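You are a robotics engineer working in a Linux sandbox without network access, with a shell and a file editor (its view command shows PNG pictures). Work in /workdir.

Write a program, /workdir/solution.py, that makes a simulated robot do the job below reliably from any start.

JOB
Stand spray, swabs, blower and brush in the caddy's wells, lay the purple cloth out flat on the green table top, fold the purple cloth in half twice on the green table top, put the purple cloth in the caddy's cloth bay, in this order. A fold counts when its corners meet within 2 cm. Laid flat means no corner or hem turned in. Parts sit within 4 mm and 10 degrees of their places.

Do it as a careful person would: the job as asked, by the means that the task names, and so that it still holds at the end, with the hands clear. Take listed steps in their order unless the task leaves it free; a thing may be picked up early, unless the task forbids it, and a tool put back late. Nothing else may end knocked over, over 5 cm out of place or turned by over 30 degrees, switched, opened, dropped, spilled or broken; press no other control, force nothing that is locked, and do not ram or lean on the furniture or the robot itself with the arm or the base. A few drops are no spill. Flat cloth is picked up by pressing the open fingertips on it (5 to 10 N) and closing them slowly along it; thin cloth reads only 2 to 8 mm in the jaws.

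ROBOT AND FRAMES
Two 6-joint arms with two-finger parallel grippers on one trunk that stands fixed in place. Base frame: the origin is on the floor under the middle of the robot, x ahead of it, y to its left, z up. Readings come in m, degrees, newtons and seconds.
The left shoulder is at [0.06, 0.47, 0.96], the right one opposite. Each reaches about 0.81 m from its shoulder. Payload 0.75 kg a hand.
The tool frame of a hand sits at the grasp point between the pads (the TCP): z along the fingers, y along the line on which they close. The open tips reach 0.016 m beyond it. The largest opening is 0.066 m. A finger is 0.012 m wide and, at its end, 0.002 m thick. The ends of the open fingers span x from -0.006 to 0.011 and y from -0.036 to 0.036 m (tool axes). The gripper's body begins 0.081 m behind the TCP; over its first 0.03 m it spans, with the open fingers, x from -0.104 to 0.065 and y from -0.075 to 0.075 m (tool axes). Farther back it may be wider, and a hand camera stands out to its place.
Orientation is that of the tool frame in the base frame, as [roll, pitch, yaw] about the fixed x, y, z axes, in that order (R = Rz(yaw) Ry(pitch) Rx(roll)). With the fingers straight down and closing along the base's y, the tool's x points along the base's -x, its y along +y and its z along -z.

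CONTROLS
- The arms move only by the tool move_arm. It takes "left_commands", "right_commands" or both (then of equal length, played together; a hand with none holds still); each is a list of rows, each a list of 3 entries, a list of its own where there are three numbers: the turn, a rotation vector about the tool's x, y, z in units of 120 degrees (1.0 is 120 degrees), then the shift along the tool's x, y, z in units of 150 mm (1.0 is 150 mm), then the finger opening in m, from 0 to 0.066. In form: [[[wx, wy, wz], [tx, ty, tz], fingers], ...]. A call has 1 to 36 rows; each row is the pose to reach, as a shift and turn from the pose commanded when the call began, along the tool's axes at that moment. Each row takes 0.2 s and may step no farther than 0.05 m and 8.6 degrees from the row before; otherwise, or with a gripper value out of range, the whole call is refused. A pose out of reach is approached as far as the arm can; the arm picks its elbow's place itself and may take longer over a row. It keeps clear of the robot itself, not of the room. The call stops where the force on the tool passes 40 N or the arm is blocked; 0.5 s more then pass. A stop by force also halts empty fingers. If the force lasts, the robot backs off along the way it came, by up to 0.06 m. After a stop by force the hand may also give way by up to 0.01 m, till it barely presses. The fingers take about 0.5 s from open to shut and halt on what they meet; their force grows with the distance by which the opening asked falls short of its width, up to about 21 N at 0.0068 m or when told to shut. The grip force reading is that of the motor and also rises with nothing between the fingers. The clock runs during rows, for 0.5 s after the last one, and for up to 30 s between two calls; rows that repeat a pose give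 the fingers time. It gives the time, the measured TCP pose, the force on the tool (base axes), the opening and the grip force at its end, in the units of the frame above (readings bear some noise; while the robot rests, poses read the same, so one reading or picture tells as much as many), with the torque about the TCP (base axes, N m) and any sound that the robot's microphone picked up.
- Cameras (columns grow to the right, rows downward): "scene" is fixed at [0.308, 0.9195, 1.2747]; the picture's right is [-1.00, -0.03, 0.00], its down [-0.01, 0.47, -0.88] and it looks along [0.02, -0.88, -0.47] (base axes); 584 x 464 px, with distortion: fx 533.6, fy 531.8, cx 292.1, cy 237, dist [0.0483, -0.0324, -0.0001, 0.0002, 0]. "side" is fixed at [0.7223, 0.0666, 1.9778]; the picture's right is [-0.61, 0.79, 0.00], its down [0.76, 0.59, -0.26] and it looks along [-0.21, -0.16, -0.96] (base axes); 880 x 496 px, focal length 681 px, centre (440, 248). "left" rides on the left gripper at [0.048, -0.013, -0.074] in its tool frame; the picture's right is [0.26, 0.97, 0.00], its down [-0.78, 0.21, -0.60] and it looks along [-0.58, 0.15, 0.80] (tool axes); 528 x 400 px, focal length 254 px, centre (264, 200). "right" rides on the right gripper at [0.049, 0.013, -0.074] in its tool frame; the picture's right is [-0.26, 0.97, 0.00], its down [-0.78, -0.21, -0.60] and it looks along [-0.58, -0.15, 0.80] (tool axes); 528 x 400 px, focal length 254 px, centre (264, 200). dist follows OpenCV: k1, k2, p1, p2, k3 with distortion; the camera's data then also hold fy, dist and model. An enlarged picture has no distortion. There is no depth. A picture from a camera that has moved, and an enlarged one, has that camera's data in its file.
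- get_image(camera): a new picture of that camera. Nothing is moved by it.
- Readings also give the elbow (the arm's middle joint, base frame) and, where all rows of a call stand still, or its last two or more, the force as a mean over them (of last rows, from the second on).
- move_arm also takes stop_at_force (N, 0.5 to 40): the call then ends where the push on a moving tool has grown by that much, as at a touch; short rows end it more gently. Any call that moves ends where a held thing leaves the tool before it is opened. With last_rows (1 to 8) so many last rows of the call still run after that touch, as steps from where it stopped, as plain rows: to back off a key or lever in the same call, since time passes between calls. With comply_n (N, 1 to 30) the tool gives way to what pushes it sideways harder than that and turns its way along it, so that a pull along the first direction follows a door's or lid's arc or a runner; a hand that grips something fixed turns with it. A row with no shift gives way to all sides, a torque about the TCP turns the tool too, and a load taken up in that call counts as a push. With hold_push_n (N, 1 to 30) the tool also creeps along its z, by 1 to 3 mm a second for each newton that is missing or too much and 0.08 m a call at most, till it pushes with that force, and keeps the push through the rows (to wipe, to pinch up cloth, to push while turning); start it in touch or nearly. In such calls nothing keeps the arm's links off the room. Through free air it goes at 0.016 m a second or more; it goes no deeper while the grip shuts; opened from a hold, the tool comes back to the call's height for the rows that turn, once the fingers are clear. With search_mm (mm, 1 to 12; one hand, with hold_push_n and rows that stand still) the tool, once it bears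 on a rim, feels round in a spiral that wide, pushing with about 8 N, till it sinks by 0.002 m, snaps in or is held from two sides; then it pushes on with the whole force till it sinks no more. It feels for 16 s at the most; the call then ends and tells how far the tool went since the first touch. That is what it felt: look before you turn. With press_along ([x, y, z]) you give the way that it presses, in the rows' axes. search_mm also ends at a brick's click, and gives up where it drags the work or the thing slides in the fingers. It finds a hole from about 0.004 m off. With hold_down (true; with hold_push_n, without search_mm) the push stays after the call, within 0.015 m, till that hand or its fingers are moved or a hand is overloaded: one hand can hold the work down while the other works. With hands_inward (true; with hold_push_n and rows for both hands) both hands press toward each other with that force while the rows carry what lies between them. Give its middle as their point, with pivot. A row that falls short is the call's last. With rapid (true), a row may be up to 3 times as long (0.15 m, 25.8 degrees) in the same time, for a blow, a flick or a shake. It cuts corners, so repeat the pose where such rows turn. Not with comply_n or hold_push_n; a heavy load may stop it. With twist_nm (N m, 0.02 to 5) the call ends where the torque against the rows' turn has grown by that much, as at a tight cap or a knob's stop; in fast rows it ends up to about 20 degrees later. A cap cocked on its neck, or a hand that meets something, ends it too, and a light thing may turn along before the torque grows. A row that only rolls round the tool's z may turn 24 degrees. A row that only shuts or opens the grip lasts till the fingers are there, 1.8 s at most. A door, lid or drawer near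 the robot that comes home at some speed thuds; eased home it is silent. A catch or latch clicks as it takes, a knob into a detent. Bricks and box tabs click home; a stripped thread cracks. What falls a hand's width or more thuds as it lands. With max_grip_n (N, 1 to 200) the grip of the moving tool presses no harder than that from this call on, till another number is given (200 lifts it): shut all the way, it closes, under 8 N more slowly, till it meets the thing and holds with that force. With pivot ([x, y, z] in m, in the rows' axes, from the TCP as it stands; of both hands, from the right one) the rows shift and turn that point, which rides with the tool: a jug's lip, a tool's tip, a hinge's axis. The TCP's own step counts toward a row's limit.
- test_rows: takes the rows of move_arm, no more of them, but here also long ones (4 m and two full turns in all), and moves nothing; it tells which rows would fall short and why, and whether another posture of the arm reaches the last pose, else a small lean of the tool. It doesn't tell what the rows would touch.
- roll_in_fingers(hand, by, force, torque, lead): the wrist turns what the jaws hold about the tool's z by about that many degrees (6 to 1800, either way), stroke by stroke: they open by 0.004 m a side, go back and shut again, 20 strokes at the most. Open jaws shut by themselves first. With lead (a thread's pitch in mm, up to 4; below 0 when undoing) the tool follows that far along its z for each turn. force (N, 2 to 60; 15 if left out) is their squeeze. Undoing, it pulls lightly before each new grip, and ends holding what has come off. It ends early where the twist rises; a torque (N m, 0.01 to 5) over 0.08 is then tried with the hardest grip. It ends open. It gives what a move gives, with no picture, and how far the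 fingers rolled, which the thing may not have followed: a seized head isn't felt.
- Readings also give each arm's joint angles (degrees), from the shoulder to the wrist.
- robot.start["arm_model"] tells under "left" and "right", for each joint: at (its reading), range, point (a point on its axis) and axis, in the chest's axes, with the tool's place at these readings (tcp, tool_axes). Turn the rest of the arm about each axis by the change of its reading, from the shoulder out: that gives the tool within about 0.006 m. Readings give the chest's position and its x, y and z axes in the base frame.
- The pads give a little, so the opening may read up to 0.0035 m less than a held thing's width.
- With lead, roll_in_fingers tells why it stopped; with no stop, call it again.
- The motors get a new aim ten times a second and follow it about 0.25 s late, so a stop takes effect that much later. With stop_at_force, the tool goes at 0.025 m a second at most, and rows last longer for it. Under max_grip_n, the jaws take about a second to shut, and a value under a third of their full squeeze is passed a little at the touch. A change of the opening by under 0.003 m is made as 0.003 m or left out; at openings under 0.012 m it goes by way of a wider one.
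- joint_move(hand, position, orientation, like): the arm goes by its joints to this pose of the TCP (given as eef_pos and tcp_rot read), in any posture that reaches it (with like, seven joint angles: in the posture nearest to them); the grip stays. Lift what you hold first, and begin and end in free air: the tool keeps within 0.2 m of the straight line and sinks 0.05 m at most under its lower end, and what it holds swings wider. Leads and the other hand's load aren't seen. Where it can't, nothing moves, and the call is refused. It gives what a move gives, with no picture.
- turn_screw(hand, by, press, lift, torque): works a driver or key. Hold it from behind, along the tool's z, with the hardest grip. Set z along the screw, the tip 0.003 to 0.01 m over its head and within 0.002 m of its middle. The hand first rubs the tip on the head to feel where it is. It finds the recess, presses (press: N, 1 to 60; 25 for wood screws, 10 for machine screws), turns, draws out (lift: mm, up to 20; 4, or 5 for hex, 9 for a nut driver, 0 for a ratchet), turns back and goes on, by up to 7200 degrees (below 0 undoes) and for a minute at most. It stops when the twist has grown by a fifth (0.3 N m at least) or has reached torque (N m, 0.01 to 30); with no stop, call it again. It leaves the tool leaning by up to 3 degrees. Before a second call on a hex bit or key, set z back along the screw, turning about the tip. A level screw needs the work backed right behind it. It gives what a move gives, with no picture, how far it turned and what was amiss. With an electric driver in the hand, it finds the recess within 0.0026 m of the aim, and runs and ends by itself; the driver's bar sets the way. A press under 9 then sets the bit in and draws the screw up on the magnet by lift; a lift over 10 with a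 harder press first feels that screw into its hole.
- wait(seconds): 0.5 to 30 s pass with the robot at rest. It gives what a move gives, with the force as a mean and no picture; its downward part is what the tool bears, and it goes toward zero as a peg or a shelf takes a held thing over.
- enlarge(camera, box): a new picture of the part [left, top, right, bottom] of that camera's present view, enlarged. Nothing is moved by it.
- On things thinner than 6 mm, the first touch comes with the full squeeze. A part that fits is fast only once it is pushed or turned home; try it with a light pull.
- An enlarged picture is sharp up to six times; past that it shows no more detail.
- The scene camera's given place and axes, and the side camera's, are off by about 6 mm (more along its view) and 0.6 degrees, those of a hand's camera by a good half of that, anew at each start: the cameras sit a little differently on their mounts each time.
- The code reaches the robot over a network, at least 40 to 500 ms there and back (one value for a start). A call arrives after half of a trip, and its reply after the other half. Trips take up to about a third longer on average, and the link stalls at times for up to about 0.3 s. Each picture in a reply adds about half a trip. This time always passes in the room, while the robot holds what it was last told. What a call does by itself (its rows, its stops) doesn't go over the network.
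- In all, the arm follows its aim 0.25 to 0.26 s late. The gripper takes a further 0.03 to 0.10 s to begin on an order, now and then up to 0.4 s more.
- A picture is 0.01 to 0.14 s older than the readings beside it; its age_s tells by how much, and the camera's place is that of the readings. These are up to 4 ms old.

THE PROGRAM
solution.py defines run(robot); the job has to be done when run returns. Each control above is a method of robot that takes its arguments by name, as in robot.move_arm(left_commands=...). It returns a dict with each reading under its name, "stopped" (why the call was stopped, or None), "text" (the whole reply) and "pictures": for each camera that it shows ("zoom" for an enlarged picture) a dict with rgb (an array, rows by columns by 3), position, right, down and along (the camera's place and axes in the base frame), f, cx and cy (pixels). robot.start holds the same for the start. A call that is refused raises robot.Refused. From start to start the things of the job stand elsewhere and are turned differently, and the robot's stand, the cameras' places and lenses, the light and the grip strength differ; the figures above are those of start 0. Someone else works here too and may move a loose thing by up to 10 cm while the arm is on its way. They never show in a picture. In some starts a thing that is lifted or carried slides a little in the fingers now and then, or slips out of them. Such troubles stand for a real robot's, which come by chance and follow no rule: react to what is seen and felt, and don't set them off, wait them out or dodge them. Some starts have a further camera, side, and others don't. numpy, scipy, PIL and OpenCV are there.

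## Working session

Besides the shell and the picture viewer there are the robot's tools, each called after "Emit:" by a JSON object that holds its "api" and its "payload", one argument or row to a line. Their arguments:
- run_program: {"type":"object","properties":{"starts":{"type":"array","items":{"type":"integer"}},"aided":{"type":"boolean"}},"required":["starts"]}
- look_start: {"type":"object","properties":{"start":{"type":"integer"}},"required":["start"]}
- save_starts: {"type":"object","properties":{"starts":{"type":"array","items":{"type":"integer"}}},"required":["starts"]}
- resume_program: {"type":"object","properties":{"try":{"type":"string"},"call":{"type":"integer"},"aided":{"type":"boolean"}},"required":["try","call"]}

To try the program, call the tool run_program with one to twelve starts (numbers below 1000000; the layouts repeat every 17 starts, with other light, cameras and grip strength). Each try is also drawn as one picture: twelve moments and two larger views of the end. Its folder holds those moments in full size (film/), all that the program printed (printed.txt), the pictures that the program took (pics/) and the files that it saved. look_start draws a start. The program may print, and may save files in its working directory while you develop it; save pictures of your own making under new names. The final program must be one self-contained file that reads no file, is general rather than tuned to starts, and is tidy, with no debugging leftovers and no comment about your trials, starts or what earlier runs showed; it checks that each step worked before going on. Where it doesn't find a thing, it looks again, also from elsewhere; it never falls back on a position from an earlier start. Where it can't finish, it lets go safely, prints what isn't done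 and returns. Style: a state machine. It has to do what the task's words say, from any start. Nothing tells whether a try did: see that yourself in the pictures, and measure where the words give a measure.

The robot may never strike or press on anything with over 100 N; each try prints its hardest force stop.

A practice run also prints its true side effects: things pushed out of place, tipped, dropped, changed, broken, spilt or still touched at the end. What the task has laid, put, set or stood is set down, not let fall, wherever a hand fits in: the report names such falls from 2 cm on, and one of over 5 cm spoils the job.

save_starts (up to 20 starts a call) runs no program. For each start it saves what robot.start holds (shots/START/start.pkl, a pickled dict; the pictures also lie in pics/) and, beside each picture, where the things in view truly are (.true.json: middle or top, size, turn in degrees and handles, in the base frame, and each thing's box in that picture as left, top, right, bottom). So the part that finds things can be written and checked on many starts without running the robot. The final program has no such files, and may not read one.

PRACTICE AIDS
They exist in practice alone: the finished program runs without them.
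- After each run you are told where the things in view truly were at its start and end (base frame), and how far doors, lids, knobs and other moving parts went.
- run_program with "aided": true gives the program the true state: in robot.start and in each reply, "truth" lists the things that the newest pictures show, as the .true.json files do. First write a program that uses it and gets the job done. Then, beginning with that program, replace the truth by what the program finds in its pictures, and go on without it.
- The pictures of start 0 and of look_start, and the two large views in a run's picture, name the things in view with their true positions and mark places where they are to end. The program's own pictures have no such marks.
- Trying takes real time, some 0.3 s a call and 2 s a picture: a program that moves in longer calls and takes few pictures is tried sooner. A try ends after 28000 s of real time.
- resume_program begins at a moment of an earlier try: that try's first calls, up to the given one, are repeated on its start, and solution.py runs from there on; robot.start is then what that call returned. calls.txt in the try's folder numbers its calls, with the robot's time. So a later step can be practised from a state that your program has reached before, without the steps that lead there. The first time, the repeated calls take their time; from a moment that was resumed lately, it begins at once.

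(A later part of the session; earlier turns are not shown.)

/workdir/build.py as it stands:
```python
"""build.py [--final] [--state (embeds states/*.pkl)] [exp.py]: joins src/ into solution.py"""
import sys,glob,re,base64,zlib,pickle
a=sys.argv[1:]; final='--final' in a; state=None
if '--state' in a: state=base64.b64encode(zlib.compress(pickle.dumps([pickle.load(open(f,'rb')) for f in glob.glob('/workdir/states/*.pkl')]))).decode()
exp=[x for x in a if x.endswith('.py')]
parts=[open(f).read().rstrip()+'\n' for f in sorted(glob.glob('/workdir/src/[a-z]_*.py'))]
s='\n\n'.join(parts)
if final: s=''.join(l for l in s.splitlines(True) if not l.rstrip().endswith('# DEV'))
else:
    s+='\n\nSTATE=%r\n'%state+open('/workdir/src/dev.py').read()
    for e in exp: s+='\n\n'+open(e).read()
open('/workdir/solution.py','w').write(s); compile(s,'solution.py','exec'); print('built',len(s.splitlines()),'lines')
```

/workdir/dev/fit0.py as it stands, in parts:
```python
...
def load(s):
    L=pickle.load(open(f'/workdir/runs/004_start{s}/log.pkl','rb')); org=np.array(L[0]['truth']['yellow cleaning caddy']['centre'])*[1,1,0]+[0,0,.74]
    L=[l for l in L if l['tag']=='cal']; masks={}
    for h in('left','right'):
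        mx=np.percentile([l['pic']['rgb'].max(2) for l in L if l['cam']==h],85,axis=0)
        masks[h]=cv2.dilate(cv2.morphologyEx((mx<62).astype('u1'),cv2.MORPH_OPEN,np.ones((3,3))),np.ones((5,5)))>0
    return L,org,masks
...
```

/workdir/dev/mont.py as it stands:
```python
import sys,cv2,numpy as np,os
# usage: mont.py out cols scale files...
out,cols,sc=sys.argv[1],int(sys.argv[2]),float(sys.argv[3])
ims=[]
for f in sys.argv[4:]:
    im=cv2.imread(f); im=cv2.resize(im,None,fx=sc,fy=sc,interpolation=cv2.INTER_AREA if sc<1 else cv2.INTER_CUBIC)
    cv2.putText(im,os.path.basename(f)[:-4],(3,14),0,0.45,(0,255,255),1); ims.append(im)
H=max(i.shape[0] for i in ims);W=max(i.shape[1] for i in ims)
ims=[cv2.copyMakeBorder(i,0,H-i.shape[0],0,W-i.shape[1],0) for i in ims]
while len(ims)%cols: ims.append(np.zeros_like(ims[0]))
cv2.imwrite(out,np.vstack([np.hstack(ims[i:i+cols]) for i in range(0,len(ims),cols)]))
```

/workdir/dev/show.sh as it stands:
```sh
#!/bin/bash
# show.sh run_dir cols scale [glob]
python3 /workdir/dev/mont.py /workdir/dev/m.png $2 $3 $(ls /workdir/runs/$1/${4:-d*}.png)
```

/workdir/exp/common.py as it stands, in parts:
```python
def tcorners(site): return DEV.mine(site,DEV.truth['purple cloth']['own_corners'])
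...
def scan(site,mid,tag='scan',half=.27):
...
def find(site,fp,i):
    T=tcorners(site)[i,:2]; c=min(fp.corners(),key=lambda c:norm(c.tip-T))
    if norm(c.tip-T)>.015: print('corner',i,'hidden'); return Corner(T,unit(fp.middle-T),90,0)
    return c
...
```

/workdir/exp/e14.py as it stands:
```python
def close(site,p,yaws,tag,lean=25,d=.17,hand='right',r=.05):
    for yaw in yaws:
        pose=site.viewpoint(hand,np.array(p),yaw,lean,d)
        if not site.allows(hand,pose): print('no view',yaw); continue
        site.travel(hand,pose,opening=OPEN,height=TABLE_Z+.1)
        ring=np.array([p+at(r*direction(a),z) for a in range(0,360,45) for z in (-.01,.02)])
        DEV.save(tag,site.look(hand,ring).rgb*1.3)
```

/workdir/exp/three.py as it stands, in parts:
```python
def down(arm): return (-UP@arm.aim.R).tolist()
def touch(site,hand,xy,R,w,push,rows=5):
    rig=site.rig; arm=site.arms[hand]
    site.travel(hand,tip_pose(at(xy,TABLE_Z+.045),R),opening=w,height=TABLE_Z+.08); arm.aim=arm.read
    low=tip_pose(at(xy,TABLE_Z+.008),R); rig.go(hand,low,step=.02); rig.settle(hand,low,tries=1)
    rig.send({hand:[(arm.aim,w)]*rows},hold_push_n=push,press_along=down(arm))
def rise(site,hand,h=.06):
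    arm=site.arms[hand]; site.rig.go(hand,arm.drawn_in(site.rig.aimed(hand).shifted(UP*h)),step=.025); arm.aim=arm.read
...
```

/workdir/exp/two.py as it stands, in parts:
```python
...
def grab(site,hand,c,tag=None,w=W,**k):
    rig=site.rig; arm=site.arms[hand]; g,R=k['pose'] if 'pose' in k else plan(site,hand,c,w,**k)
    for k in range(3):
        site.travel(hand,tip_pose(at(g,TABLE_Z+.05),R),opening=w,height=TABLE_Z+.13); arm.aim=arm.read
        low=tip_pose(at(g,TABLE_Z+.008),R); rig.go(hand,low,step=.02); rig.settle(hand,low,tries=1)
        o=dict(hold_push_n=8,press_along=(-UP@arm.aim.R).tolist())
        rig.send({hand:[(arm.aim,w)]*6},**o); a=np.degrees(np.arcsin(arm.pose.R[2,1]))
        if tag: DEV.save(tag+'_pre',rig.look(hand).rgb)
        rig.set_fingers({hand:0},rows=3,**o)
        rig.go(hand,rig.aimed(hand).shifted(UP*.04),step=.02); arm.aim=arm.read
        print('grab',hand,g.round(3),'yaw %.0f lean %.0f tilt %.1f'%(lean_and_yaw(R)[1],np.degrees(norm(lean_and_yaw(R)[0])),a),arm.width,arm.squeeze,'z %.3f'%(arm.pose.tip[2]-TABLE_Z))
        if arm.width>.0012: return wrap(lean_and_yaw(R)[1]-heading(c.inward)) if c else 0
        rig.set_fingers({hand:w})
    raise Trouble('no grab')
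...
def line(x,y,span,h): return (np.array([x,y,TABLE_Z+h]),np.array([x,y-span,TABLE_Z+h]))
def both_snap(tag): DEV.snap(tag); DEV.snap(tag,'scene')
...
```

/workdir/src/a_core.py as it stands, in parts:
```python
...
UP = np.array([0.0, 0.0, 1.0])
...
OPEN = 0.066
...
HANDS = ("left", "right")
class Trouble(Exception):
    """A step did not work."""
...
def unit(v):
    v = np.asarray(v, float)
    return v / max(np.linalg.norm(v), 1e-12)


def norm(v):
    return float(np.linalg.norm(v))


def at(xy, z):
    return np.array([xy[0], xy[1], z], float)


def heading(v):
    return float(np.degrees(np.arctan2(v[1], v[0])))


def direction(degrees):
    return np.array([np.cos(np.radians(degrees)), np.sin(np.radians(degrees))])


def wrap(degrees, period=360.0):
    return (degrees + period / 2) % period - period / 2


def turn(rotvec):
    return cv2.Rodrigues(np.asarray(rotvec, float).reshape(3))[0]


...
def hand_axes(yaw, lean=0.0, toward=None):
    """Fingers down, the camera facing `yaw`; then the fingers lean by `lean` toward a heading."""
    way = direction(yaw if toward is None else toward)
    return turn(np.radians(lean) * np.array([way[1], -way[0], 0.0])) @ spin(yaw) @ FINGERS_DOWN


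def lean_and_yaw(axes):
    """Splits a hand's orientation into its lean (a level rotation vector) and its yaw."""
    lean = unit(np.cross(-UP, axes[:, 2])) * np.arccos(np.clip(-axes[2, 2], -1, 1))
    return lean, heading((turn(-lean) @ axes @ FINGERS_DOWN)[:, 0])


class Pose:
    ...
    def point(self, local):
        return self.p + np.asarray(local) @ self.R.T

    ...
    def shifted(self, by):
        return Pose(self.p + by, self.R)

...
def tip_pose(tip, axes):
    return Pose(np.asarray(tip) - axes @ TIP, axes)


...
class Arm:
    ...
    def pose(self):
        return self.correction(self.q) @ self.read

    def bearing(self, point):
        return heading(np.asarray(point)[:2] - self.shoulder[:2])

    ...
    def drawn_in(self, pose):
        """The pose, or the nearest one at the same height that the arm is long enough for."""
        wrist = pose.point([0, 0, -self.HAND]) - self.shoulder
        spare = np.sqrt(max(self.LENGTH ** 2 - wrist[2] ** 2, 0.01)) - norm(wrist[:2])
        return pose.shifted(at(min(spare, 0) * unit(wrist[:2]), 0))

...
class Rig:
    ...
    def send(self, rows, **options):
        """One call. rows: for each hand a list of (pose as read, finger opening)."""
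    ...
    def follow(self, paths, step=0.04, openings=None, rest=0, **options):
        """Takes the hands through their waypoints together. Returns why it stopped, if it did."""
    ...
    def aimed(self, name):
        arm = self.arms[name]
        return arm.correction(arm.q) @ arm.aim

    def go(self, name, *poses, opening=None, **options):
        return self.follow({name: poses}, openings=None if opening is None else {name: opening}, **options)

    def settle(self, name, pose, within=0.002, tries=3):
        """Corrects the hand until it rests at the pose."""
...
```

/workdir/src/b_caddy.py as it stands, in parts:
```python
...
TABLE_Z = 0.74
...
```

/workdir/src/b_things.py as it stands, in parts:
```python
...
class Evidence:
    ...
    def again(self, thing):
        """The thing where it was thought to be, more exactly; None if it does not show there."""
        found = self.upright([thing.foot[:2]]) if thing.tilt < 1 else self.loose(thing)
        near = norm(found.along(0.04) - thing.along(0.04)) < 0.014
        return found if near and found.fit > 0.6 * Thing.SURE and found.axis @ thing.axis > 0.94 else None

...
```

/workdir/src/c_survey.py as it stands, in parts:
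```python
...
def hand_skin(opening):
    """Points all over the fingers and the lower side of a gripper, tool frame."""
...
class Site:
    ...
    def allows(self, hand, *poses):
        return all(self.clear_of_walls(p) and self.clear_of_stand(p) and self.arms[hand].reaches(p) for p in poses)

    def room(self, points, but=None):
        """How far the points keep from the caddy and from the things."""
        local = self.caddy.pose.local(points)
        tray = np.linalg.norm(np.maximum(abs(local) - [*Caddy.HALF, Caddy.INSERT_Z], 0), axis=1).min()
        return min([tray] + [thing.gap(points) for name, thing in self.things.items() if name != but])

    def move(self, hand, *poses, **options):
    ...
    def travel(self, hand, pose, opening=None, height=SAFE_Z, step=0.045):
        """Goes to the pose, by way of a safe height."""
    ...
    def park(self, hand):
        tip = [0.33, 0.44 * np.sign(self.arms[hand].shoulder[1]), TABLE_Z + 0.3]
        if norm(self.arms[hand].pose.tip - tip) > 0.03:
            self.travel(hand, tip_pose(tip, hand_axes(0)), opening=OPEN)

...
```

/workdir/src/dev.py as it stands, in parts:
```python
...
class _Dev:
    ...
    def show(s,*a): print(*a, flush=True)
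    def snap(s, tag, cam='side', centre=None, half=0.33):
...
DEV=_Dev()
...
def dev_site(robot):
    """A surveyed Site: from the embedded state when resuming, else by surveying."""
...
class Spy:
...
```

Emit:
{"api": "resume_program", "payload": {
  "try": "028_start3",
  "call": 251,
  "aided": true
}}

```text
start 3: the program ran to its end; ended at 449 s after 21 calls; force stops 0; side effects: none; picture: runs/029_start3/film.png
truly, at the start (base frame, m): blue spray bottle middle [0.345, 0.308, 0.79], turned 56.0 degrees; white swab pot middle [0.314, 0.147, 0.777], turned -174.0 degrees; red dust blower middle [0.334, 0.236, 0.794], turned -68.0 degrees; dusting brush middle [0.306, 0.041, 0.793], turned -149.0 degrees; purple cloth middle [0.588, -0.215, 0.753], its own corners [[0.579, -0.1, 0.75], [0.541, -0.179, 0.741], [0.562, -0.341, 0.741], [0.681, -0.206, 0.741]], 24% lying open; green table top top [0.536, -0.108, 0.74], turned 90.0 degrees; caddy's cloth bay top [0.5, 0.126, 0.744], turned -90.0 degrees; yellow cleaning caddy middle [0.5, 0.19, 0.753], turned -90.0 degrees
truly, at the end (base frame, m): blue spray bottle middle [0.345, 0.308, 0.79], turned 56.0 degrees; white swab pot middle [0.314, 0.147, 0.777], turned -174.0 degrees; red dust blower middle [0.334, 0.236, 0.794], turned -68.0 degrees; dusting brush middle [0.364, 0.033, 0.767], turned -116.0 degrees; purple cloth middle [0.457, -0.144, 0.743], its own corners [[0.606, 0.02, 0.741], [0.358, 0.0, 0.741], [0.302, -0.306, 0.744], [0.608, -0.289, 0.757]], 91% lying open; green table top top [0.536, -0.108, 0.74], turned 90.0 degrees; caddy's cloth bay top [0.5, 0.126, 0.744], turned -90.0 degrees; yellow cleaning caddy middle [0.5, 0.19, 0.753], turned -90.0 degrees
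  snap 0 s [[0.606, 0.02, 0.741], [0.358, 0.0, 0.741], [0.302, -0.306, 0.744], [0.608, -0.289, 0.757]] 0.91 0.76 {}
no view 175
slide [ 0.348 -0.009] [48.  0.] did [-2. -4.  0.] [49. -5. -2.] [-5.9 -8.7  5.1]
  snap 2 sl [[0.606, 0.02, 0.741], [0.358, 0.0, 0.741], [0.302, -0.306, 0.744], [0.608, -0.289, 0.757]] 0.91 0.76 {}
scan area 0.99 True open 0.91 [[0.604, 0.022, 0.741], [0.356, 0.003, 0.741], [0.299, -0.303, 0.744], [0.605, -0.287, 0.757]]
     2 [ 0.302 -0.301] q0.44 a80 b2.3 c0.2 r3.5 u0.021 d3.7
     None [0.335 0.008] q0.17 a109 b0.5 c0.2 r1.4 u0.075 d21.5
     0 [0.604 0.022] q0.12 a95 b0.5 c0.4 r6.7 u0.085 d0.4
     3 [ 0.61  -0.287] q0.06 a82 b1.7 c0.2 r8.9 u0.018 d4.3
```

```bash
cd /workdir && cat >> exp/three.py <<'E'
def slide2(site,hand,a,b,R,push=3,w=0):
    rig=site.rig; arm=site.arms[hand]; a,b=np.array(a),np.array(b)
    touch(site,hand,a,R,w,push); p1=arm.pose.tip; n=int(norm(b-a)/.01)+1
    rig.send({hand:[(arm.aim.shifted(at((b-a)*(i+1)/n,0)),w) for i in range(n)]},hold_push_n=push,press_along=down(arm)); p2=arm.pose.tip
    rise(site,hand)
    print('slide',a.round(3),((b-a)*1e3).round(),'at',((p1-at(a,TABLE_Z))*1e3).round(),'did',((p2-p1)*1e3).round())
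E
cat > exp/r.py <<'E'
def run(robot):
    site=dev_site(robot); rig=site.rig; DEV.snap('s'); T=tcorners(site)[:,:2]
    slide2(site,'right',T[1]+[-.008,-.014],T[1]+[.04,-.014],hand_axes(110,30),push=4); DEV.snap('sl'); T=tcorners(site)
    close(site,T[1],(80,),'c1',d=.2)
    scan(site,T.mean(0)[:2])
E
python3 build.py --state exp/common.py exp/two.py exp/e14.py exp/three.py exp/r.py
```

```text
built 1962 lines
```

Emit:
{"api": "resume_program", "payload": {
  "try": "028_start3",
  "call": 251,
  "aided": true
}}

```text
start 3: the program ran to its end; ended at 439 s after 18 calls; force stops 0; side effects: none; picture: runs/030_start3/film.png
truly, at the start (base frame, m): blue spray bottle middle [0.345, 0.308, 0.79], turned 56.0 degrees; white swab pot middle [0.314, 0.147, 0.777], turned -174.0 degrees; red dust blower middle [0.334, 0.236, 0.794], turned -68.0 degrees; dusting brush middle [0.306, 0.041, 0.793], turned -149.0 degrees; purple cloth middle [0.588, -0.215, 0.753], its own corners [[0.579, -0.1, 0.75], [0.541, -0.179, 0.741], [0.562, -0.341, 0.741], [0.681, -0.206, 0.741]], 24% lying open; green table top top [0.536, -0.108, 0.74], turned 90.0 degrees; caddy's cloth bay top [0.5, 0.126, 0.744], turned -90.0 degrees; yellow cleaning caddy middle [0.5, 0.19, 0.753], turned -90.0 degrees
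truly, at the end (base frame, m): blue spray bottle middle [0.345, 0.308, 0.79], turned 56.0 degrees; white swab pot middle [0.314, 0.147, 0.777], turned -174.0 degrees; red dust blower middle [0.334, 0.236, 0.794], turned -68.0 degrees; dusting brush middle [0.306, 0.041, 0.793], turned -149.0 degrees; purple cloth middle [0.461, -0.141, 0.743], its own corners [[0.606, 0.02, 0.741], [0.393, 0.003, 0.741], [0.297, -0.294, 0.742], [0.608, -0.289, 0.757]], 87% lying open; green table top top [0.536, -0.108, 0.74], turned 90.0 degrees; caddy's cloth bay top [0.5, 0.126, 0.744], turned -90.0 degrees; yellow cleaning caddy middle [0.5, 0.19, 0.753], turned -90.0 degrees
  snap 0 s [[0.606, 0.02, 0.741], [0.358, 0.0, 0.741], [0.302, -0.306, 0.744], [0.608, -0.289, 0.757]] 0.91 0.76 {}
slide [ 0.348 -0.011] [48.  0.] at [-1.  1.  4.] did [43.  3.  0.]
  snap 1 sl [[0.606, 0.02, 0.741], [0.393, 0.003, 0.741], [0.297, -0.294, 0.742], [0.608, -0.289, 0.757]] 0.87 0.76 {}
scan area 0.96 True open 0.87 [[0.604, 0.022, 0.741], [0.391, 0.006, 0.741], [0.294, -0.291, 0.742], [0.605, -0.287, 0.757]]
     2 [ 0.298 -0.288] q0.77 a83 b1.4 c0.2 r0.6 u0.031 d4.9
     3 [ 0.612 -0.286] q0.23 a89 b1.3 c0.3 r6.7 u0.018 d6.8
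     None [0.37  0.015] q0.13 a110 b0.6 c0.2 r0.9 u0.093 d22.6
     0 [0.606 0.019] q0.02 a115 b0.2 c1.1 r4.8 u0.095 d4.1
```

```bash
cd /workdir && dev/show.sh 030_start3 4 1
```

```text
(no output)
```

View /workdir/dev/m.png

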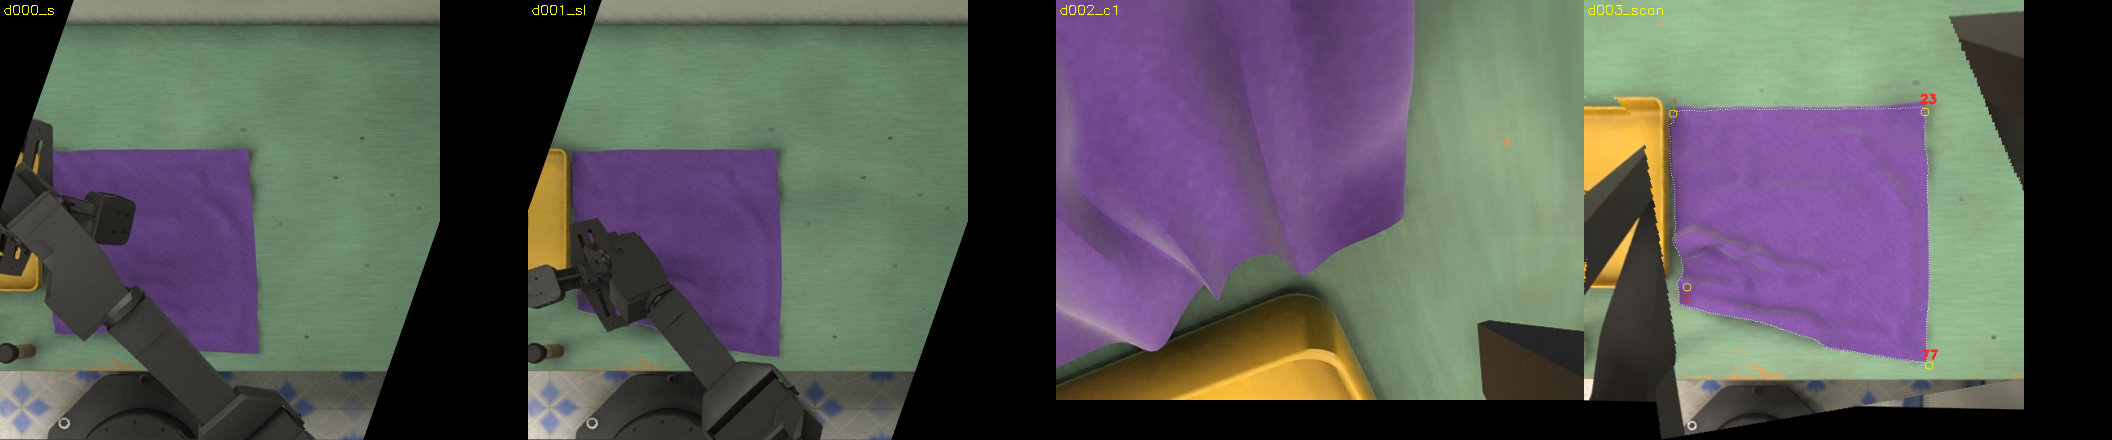

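```bash
cd /workdir
cat > dev/heaps.py <<'E'
import json,sys,numpy as np,cv2,glob,os
ims=[]
for s in range(34):
    f=f'/workdir/shots/{s}/pics/000_side.png'
    if not os.path.exists(f): continue
    c=json.load(open(f[:-4]+'.json')); T=json.load(open(f[:-4]+'.true.json'))['things']
    t=[x for x in T if x['name']=='purple cloth']
    if not t: continue
    t=t[0]; tb=[x for x in T if 'table' in x['name']][0]
    R=np.array([c[k] for k in('right','down','along')]); im=cv2.imread(f); m=np.array(t['centre'])
    g=np.linspace(.16,-.16,300); P=np.stack(np.broadcast_arrays(m[0]+g[:,None],m[1]+g[None],.745),-1)
    d=(P-c['position'])@R.T; q=(np.array([c['cx'],c['cy']])+c['f']*d[...,:2]/d[...,2:]).astype('f')
    o=cv2.remap(im,q[...,0],q[...,1],cv2.INTER_CUBIC); o=np.clip(o*1.4,0,255).astype('u1')
    for i,p in enumerate(t['own_corners']):
        cv2.putText(o,str(i),(int((m[1]+.16-p[1])/.32*300)-5,int((m[0]+.16-p[0])/.32*300)+5),0,.5,(0,255,255) if p[2]<.745 else (0,0,255),1)
    cv2.putText(o,'s%d near%.2f c(%.2f,%.2f)'%(s,tb['top'][0]-.2515,m[0],m[1]),(3,14),0,.45,(0,0,0),1); ims.append(o)
print(len(ims))
while len(ims)%6: ims.append(ims[0]*0)
cv2.imwrite('/workdir/dev/m.png',np.vstack([np.hstack(ims[i:i+6]) for i in range(0,min(len(ims),24),6)]))
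E
python3 dev/heaps.py
```

```text
34
```

View /workdir/dev/m.png

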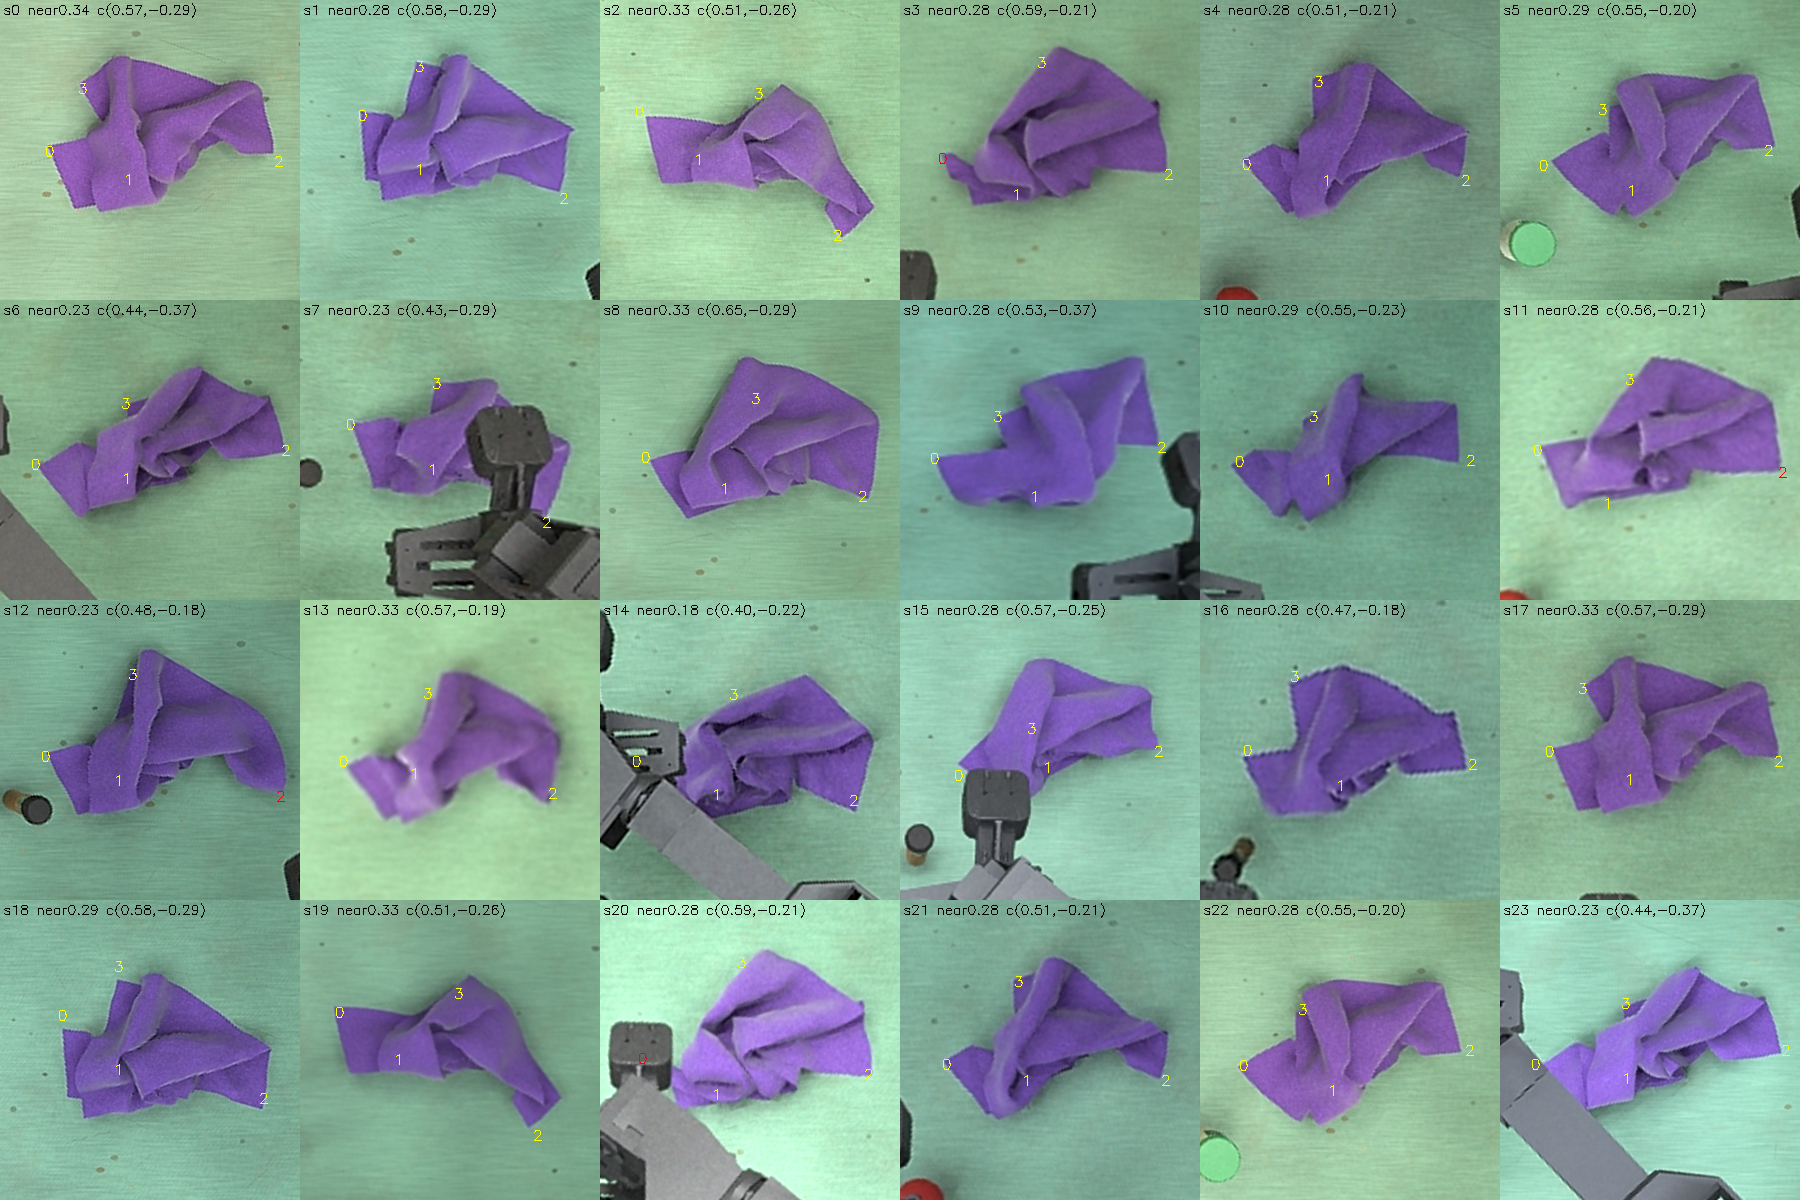

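```bash
cd /workdir && cat > src/f_cloth.py <<'E'
# ------------------------------------------------------------------ handling the cloth

class ClothHands:
    """What the hands can do with cloth: look at it, pinch, drag, smooth, hang and lay it."""

    GAP = 0.04      # the opening with which cloth is pinched

    def __init__(self, site):
        self.site, self.rig, self.arms = site, site.rig, site.arms

    # ---- poses

    def fits(self, hand, pose):
        skin = pose.point(hand_skin(self.GAP))
        body = skin[hand_skin(self.GAP)[:, 2] < -0.05]
        return (body[:, 2].min() > TABLE_Z + 0.012 and self.site.room(body) > 0.008 and self.site.room(skin) > 0.003
                and self.site.allows(hand, pose))

    def level(self, hand, places, yaw):
        """The steepest axes with which both fingertips can be pressed on all of these places; or None."""
        for lean in (0, 10, -10, 20, -20, 30, -30, 37, 43):
            R = hand_axes(yaw, lean)
            poses = [tip_pose(at(place, TABLE_Z + 0.005), R) for place in places]
            if all(self.fits(hand, pose) and self.site.allows(hand, pose.shifted(-0.017 * UP), pose.shifted(0.04 * UP))
                   for pose in poses):
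                return R
        return None

    def aloft(self, hand, tip, yaw):
        """The steepest pose with the fingertips at a point in the air, or as near to it as they get."""
        arm = self.arms[hand]
        poses = [tip_pose(tip, hand_axes(yaw, lean, arm.bearing(tip))) for lean in range(0, 86, 5)]
        return next((pose for pose in poses if self.site.allows(hand, pose)), arm.drawn_in(poses[-2]))

    def pinch_at(self, hand, corner, twist):
        """Where and how the hand pinches a corner, its jaws about `twist` from square to the bisector; or None."""
        bisector, options = heading(corner.inward), []
        for d in range(-180, 180, 15):
            x, y = direction(bisector + d), direction(bisector + d + 90)
            place = corner.tip + sum(hem * (0.005 + (self.GAP / 2 + 0.002) * abs(y @ hem) + 0.006 * abs(x @ hem))
                                     for hem in (direction(bisector - 45), direction(bisector + 45)))
            wrist = wrap(bisector + d - self.arms[hand].bearing(place))
            options.append(((wrap(d - twist, 180) / 20) ** 2 + (wrist / 150) ** 2, bisector + d, place))
        for cost, yaw, place in sorted(options, key=lambda option: option[0]):
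            R = self.level(hand, [place], yaw)
            if R is not None:
                return place, R
        return None

    # ---- one hand

    def pressing(self, hand, rows, push):
        """Plays rows of (level shift, opening) while the fingertips press on the table."""
        arm = self.arms[hand]
        reply = self.rig.send({hand: [(arm.aim.shifted(at(shift, 0)), opening) for shift, opening in rows]},
                              hold_push_n=push, press_along=(-UP @ arm.aim.R).tolist())
        if reply["stopped"]:
            raise Trouble(f"the {hand} hand was stopped on the cloth ({reply['stopped']})")

    def touch(self, hand, place, R, opening, push):
        arm, low = self.arms[hand], tip_pose(at(place, TABLE_Z + 0.009), R)
        self.site.travel(hand, low.shifted(0.04 * UP), opening=opening, height=TABLE_Z + 0.1)
        arm.aim = arm.read
        self.site.move(hand, low, step=0.02)
        self.rig.settle(hand, low, tries=1)
        self.pressing(hand, [((0, 0), opening)] * 6, push)

    def rise(self, hand, by):
        arm = self.arms[hand]
        self.rig.go(hand, arm.drawn_in(self.rig.aimed(hand).shifted(by * UP)), step=0.025)
        arm.aim = arm.read

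    def holds(self, hand):
        return self.arms[hand].opening == 0 and self.arms[hand].width > 0.0012

    def pinch(self, hand, place, R):
        for _ in range(3):
            self.touch(hand, place, R, self.GAP, 8)
            self.pressing(hand, [((0, 0), opening) for opening in np.linspace(self.GAP, 0, 4)[1:]], 8)
            self.rise(hand, 0.04)
            DEV.show("   pinch", hand, place.round(3), "yaw %.0f lean %.0f" % (lean_and_yaw(R)[1], np.degrees(norm(lean_and_yaw(R)[0]))), self.arms[hand].width)  # DEV
            if self.holds(hand):
                return
        raise Trouble(f"the {hand} hand got no hold of the cloth")

    def unpinch(self, hand, still=(0, 0)):
        """Lets go while pressing, which spreads the pleat again. The jaw toward `still` stays in place."""
        jaw = self.arms[hand].pose.R[:2, 1]
        away = -jaw * np.clip(2 * jaw @ still, -1, 1)
        self.pressing(hand, [((0, 0), 0.0)] * 6, 6)
        self.pressing(hand, [(away * w / 2, w) for w in (0.014, 0.024, 0.034, 0.044, 0.044)], 6)
        self.rise(hand, 0.07)

    def drag(self, hand, start, end, R):
        self.touch(hand, start, R, 0.0, 3)
        count = int(norm(end - start) / 0.01) + 1
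        self.pressing(hand, [((end - start) * (i + 1) / count, 0.0) for i in range(count)], 3)
        self.rise(hand, 0.06)

    def smooth(self, hand, place, outward, R):
        """One fingertip pins the cloth while the other sweeps outward just over it."""
        self.touch(hand, place, turn(np.radians(3) * np.cross(at(outward, 0), UP)) @ R, 0.0, 4)
        self.pressing(hand, [(outward * w / 2, w) for w in np.r_[np.linspace(0, OPEN, 9)[1:], OPEN]], 4)
        self.rise(hand, 0.06)

    # ---- both hands

    def together(self, marks, yaws, step=0.03):
        """Takes both hands through pairs of points; poses may stand for points."""
        paths = {hand: [mark[i] if isinstance(mark[i], Pose) else self.aloft(hand, mark[i], yaws[i]) for mark in marks]
                 for i, hand in enumerate(HANDS)}
        DEV.show("   leans", [[int(np.degrees(norm(lean_and_yaw(p.R)[0])) + .5) for p in paths[h]] for h in HANDS])  # DEV
        stopped = self.rig.follow(paths, step=step)
        if stopped or not all(map(self.holds, HANDS)):
            raise Trouble(f"the cloth was not carried to the end ({stopped or 'it slipped out'})")

    def span(self):
        return norm(self.arms["left"].pose.tip - self.arms["right"].pose.tip)

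    def stretch(self):
        """Draws the right hand away from the left until the cloth between them is taut."""
        arm = self.arms["right"]
        for _ in range(4):
            was, away = self.span(), unit(arm.pose.tip - self.arms["left"].pose.tip)
            self.rig.send({"right": [(arm.aim, 0.0)] * 14}, hold_push_n=2, press_along=(away @ arm.aim.R).tolist())
            DEV.show("   stretch %.3f %.3f" % (was, self.span()), arm.force, self.arms["left"].force, arm.width)  # DEV
            if self.span() < was + 0.015:
                break
        return self.span()
E
cat > exp/s1.py <<'E'
def yawof(arm): return lean_and_yaw(arm.pose.R)[1]
def zone(site): return site.table.low[0], site.caddy.pose.p[1]-.17-.04
def relocate(H,c,to,inward):
    site=H.site; arm=site.arms['right']
    g,R=H.pinch_at('right',c,0); H.pinch('right',g,R)
    d=wrap(lean_and_yaw(R)[1]-heading(c.inward)); e=np.array(to)+norm(g-c.tip)*inward
    R2=H.level('right',[e],heading(inward)+d); h=min(.1,.03+.4*norm(e-g))
    site.move('right',H.aloft('right',at(g,TABLE_Z+h),lean_and_yaw(R)[1]),H.aloft('right',at(e+.07*inward,TABLE_Z+h),heading(inward)+d),tip_pose(at(e,TABLE_Z+.02),R2),tip_pose(at(e,TABLE_Z+.009),R2),step=.03)
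    H.unpinch('right')
def hang_lay(H,A,B,tl,tr,drop,span=None,tag=''):
    site=H.site; near,yl=zone(site)
    site.travel('right',tip_pose([.4,-.4,1.0],hand_axes(0)))
    H.pinch('left',*H.pinch_at('left',A,tl)); H.pinch('right',*H.pinch_at('right',B,tr))
    L,R=[site.arms[h].pose.tip for h in HANDS]; rot=wrap(-90-heading(R-L)); y0=[yawof(site.arms[h]) for h in HANDS]; yaws=[y+rot for y in y0]
    s=min(norm(L-R),.24); y=yl-.015
    H.together([(L+UP*.1,R+UP*.1)],y0); H.together([line(near+.15,y,s,.2),line(near+.2,y,s,drop+.04)],yaws)
    s=H.stretch()-.006
    for a in site.arms.values(): a.aim=a.read
    H.together([line(near+.05+drop+.02,y,s,drop+.04)],yaws); both_snap('hang'+tag)
    end=line(near+.05,y,s,.009); Rs=[H.level(h,[end[i][:2]],yaws[i]) for i,h in enumerate(HANDS)]; print('yaws',np.round(yaws),[r is not None for r in Rs])
    H.together([line(near+.05+drop*k,y,s,drop*k) for k in (1,.66,.33)]+[[tip_pose(end[i]+UP*z,Rs[i]) for i in (0,1)] for z in (.012,0)],yaws); DEV.snap('laid'+tag)
    for h in HANDS: H.unpinch(h,[1,0])
    site.park('left')
E
cat > exp/r.py <<'E'
def run(robot):
    robot=Spy(robot); site=dev_site(robot); H=ClothHands(site); near,yl=zone(site); site.park('left'); DEV.snap('s')
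    fp=scan(site,tcorners(site).mean(0)[:2]); c=find(site,fp,0)
    relocate(H,c,[near+.08,yl-.01],direction(-60)); DEV.snap('rel')
    fp=scan(site,tcorners(site).mean(0)[:2])
    hang_lay(H,find(site,fp,0),find(site,fp,2),0,0,.2)
    fp=scan(site,np.array([near+.17,yl-.2]),half=.3); print('END',DEV.calls)
E
python3 build.py --state exp/common.py exp/two.py exp/e14.py exp/s1.py exp/r.py
```

```text
built 2095 lines
```

Emit:
{"api": "resume_program", "payload": {
  "try": "025_start4",
  "call": 187,
  "aided": true
}}

```text
start 4: the program ran to its end; ended at 415 s after 64 calls; force stops 0; side effects: none; picture: runs/031_start4/film.png
truly, at the start (base frame, m): blue spray bottle middle [0.47, 0.416, 0.79], turned 52.0 degrees; white swab pot middle [0.353, 0.114, 0.777], turned -90.0 degrees; red dust blower middle [0.34, -0.086, 0.794], turned 46.0 degrees; dusting brush middle [0.345, 0.265, 0.793], turned 165.0 degrees; purple cloth middle [0.505, -0.21, 0.756], its own corners [[0.49, -0.1, 0.741], [0.473, -0.185, 0.74], [0.472, -0.333, 0.741], [0.578, -0.176, 0.741]], 21% lying open; green table top top [0.536, -0.108, 0.74], turned 90.0 degrees; caddy's cloth bay top [0.5, 0.126, 0.744], turned -90.0 degrees; yellow cleaning caddy middle [0.5, 0.19, 0.753], turned -90.0 degrees
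truly, at the end (base frame, m): blue spray bottle middle [0.567, 0.329, 0.794], turned 44.0 degrees; white swab pot middle [0.518, 0.328, 0.781], turned -85.0 degrees; red dust blower middle [0.462, 0.328, 0.798], turned 91.0 degrees; dusting brush middle [0.412, 0.326, 0.797], turned -179.0 degrees; purple cloth middle [0.371, -0.194, 0.746], its own corners [[0.314, 0.009, 0.741], [0.466, -0.17, 0.741], [0.29, -0.355, 0.741], [0.442, -0.183, 0.745]], 48% lying open; green table top top [0.536, -0.108, 0.74], turned 90.0 degrees; caddy's cloth bay top [0.493, 0.129, 0.744], turned -89.0 degrees; yellow cleaning caddy middle [0.493, 0.193, 0.753], turned -89.0 degrees
  snap 0 s [[0.49, -0.1, 0.741], [0.473, -0.185, 0.74], [0.472, -0.333, 0.741], [0.578, -0.176, 0.741]] 0.21 0.792 {}
scan area 0.15 True open 0.21 [[0.497, -0.093, 0.741], [0.482, -0.178, 0.74], [0.486, -0.326, 0.741], [0.587, -0.166, 0.741]]
     2 [ 0.477 -0.325] q0.37 a79 b2.8 c0.1 r1.5 u0.072 d8.9
corner 0 hidden
   pinch right [ 0.502 -0.127] yaw 100 lean 0 0.0018
  snap 2 rel [[0.353, -0.066, 0.747], [0.45, -0.146, 0.74], [0.468, -0.322, 0.741], [0.528, -0.123, 0.741]] 0.26 0.785 {}
scan area 0.23 True open 0.26 [[0.358, -0.063, 0.747], [0.458, -0.14, 0.74], [0.482, -0.315, 0.741], [0.535, -0.114, 0.741]]
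     2 [ 0.474 -0.312] q0.52 a83 b2.1 c0.2 r1.9 u0.067 d8.6
     None [ 0.48 -0.1 ] q0.20 a102 b1.6 c0.9 r2.4 u0.089 d45.8
     None [ 0.519 -0.298] q0.10 a103 b1.3 c0.2 r1.8 u0.142 d40.8
   pinch left [ 0.387 -0.079] yaw -49 lean 20 0.0022
   pinch right [ 0.494 -0.284] yaw 55 lean 0 0.0025
   leans [[15], [0]]
   leans [[15, 25], [0, 0]]
   stretch 0.237 0.279 [9.8 4.1 1.9] [ 4.4 -5.2  2.4] 0.0025
   stretch 0.279 0.312 [10.9  3.5  1.6] [ 2.9 -4.7  1.4] 0.0025
   stretch 0.312 0.321 [9.6 3.9 1.7] [ 2.9 -3.5  2.3] 0.0025
   leans [[40], [0]]
  snap 4 hang [[0.525, -0.002, 0.959], [0.536, -0.182, 0.783], [0.501, -0.357, 0.989], [0.57, -0.191, 0.873]] 0.12 1.0 {}
  snap 5 hang [[0.525, -0.002, 0.959], [0.551, -0.181, 0.781], [0.501, -0.357, 0.989], [0.574, -0.191, 0.874]] 0.13 1.0 {}
yaws [-75.  29.] [True, True]
   leans [[30, 15, 5, 0, 0], [0, 0, 0, 0, 0]]
  snap 6 laid [[0.311, -0.001, 0.77], [0.466, -0.169, 0.741], [0.292, -0.351, 0.762], [0.448, -0.192, 0.749]] 0.4 0.785 {}
scan area 0.51 True open 0.48 [[0.317, 0.01, 0.741], [0.475, -0.163, 0.741], [0.305, -0.354, 0.741], [0.451, -0.177, 0.745]]
     None [ 0.503 -0.152] q0.45 a102 b1.9 c0.1 r2.7 u0.030 d31.0
     0 [0.317 0.017] q0.03 a113 b1.2 c0.4 r0.0 u0.143 d6.9
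END 64
```

```bash
cd /workdir; dev/show.sh 031_start4 4 1
```

```text
(no output)
```

View /workdir/dev/m.png

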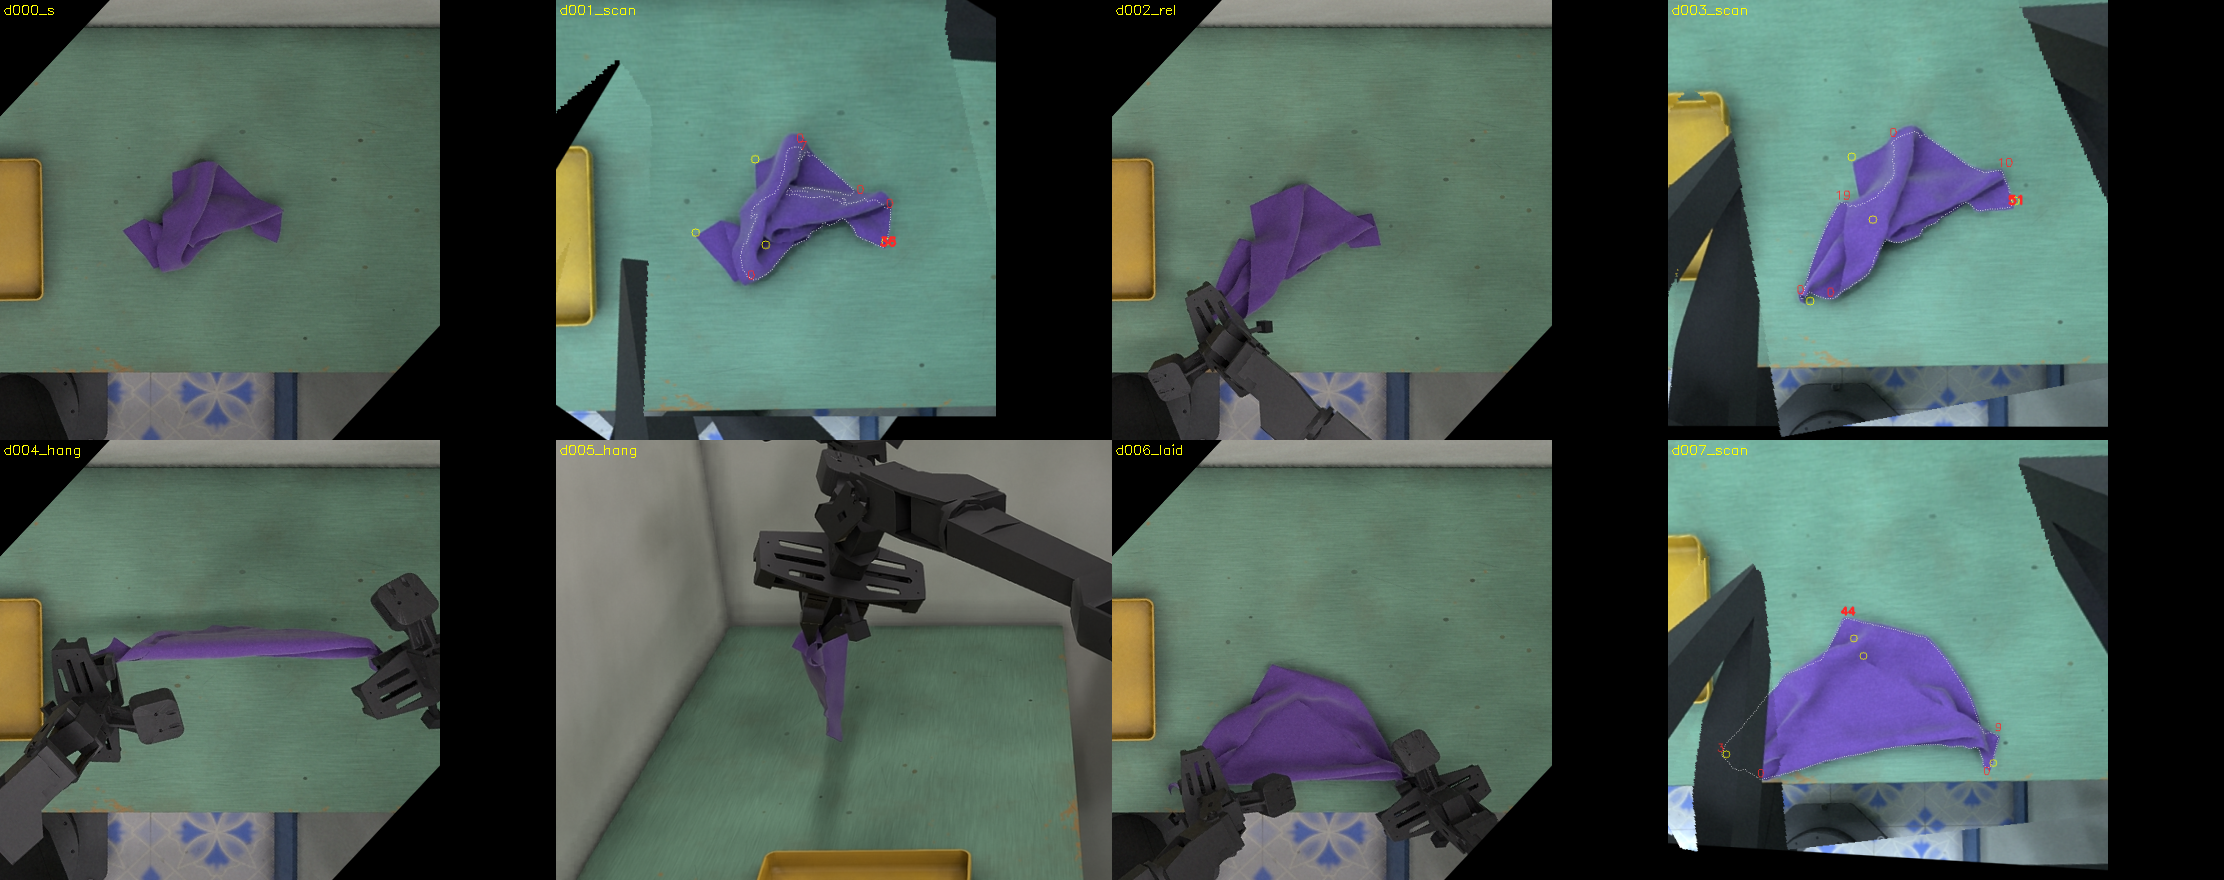

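```bash
cd /workdir && sed -n '150,176p' runs/021_start3/calls.txt | tr '\n' ';'; tail -25 runs/021_start3/solution.py
```

```text
150 262.8 s move_arm;151 262.9 s enlarge;152 266.8 s move_arm;153 268.0 s move_arm;154 268.8 s move_arm;155 270.6 s move_arm;156 270.7 s get_image;157 272.5 s move_arm;158 273.7 s move_arm;159 278.0 s move_arm;160 278.1 s enlarge;161 278.2 s enlarge;162 282.5 s move_arm;163 282.6 s enlarge;164 282.7 s enlarge;165 283.8 s move_arm;166 284.8 s move_arm;167 286.2 s move_arm;168 289.8 s move_arm;169 294.5 s move_arm;170 294.5 s enlarge;171 296.6 s move_arm;172 296.6 s enlarge;173 304.5 s move_arm;174 305.5 s move_arm;175 305.6 s enlarge;176 306.7 s wait;    L,R=[site.arms[h].pose.tip for h in HANDS]; yaws=[lean_and_yaw(site.arms[h].pose.R)[1] for h in HANDS]
    rot=wrap(-90-heading(R-L)); print('pair',L,R,norm(L-R),yaws,rot)
    return L,R,[y+rot for y in yaws]
def untuck(site,tip,inward,depth=.085,high=.06,back=.07,along=True):
    rig=site.rig; g=np.array(tip)+depth*inward; b=heading(inward)+(90 if along else 0)
    R=best_axes(site,'right',[g,g+back*inward],b)
    grab(site,'right',None,pose=(g,R))
    rig.go('right',tip_pose(at(g+.2*back*inward,TABLE_Z+high),R),step=.025); both_snap('up')
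    rig.go('right',tip_pose(at(g+back*inward,TABLE_Z+.012),R),step=.025)
    release(site,['right'],press=False)


def run(robot):
    site=dev_site(robot); rig=site.rig; near=site.table.low[0]+.01; yl=-.04
    fp=scan(site,np.array([.47,-.2])); A=find(site,fp,1); B=find(site,fp,2)
    print(heading(A.inward),heading(B.inward))
    grab(site,'right',None,tag='r',pose=(B.inside(.014),hand_axes(heading(B.inward))),w=.03)
    rig.go('right',tip_pose([.38,-.36,TABLE_Z+.03],hand_axes(80)),step=.02)
    DEV.snap('moved'); T=tcorners(site); A.tip=A.tip+T[1,:2]-[.332,-.153]
    grab(site,'left',A,tag='l',want=-45,flip=False,w=.035)
    yaws=[-90,90]; span=.265; x=near+.33
    both(site,[line(.38,-.12,span-.02,.1),line(.47,-.07,span,.25),line(x-.04,yl,span,.33),line(x,yl,span,.33)],yaws); both_snap('hang')
    both(site,[line(x,yl,span,.29),line(x-.1,yl,span,.19),line(x-.2,yl,span,.09),line(x-.27,yl,span,.03),line(x-.3,yl,span,.008)],yaws); both_snap('laid')
    release(site,HANDS,press=False,w=.05); site.park('left')
    fp=scan(site,np.array([.47,-.2]))
```

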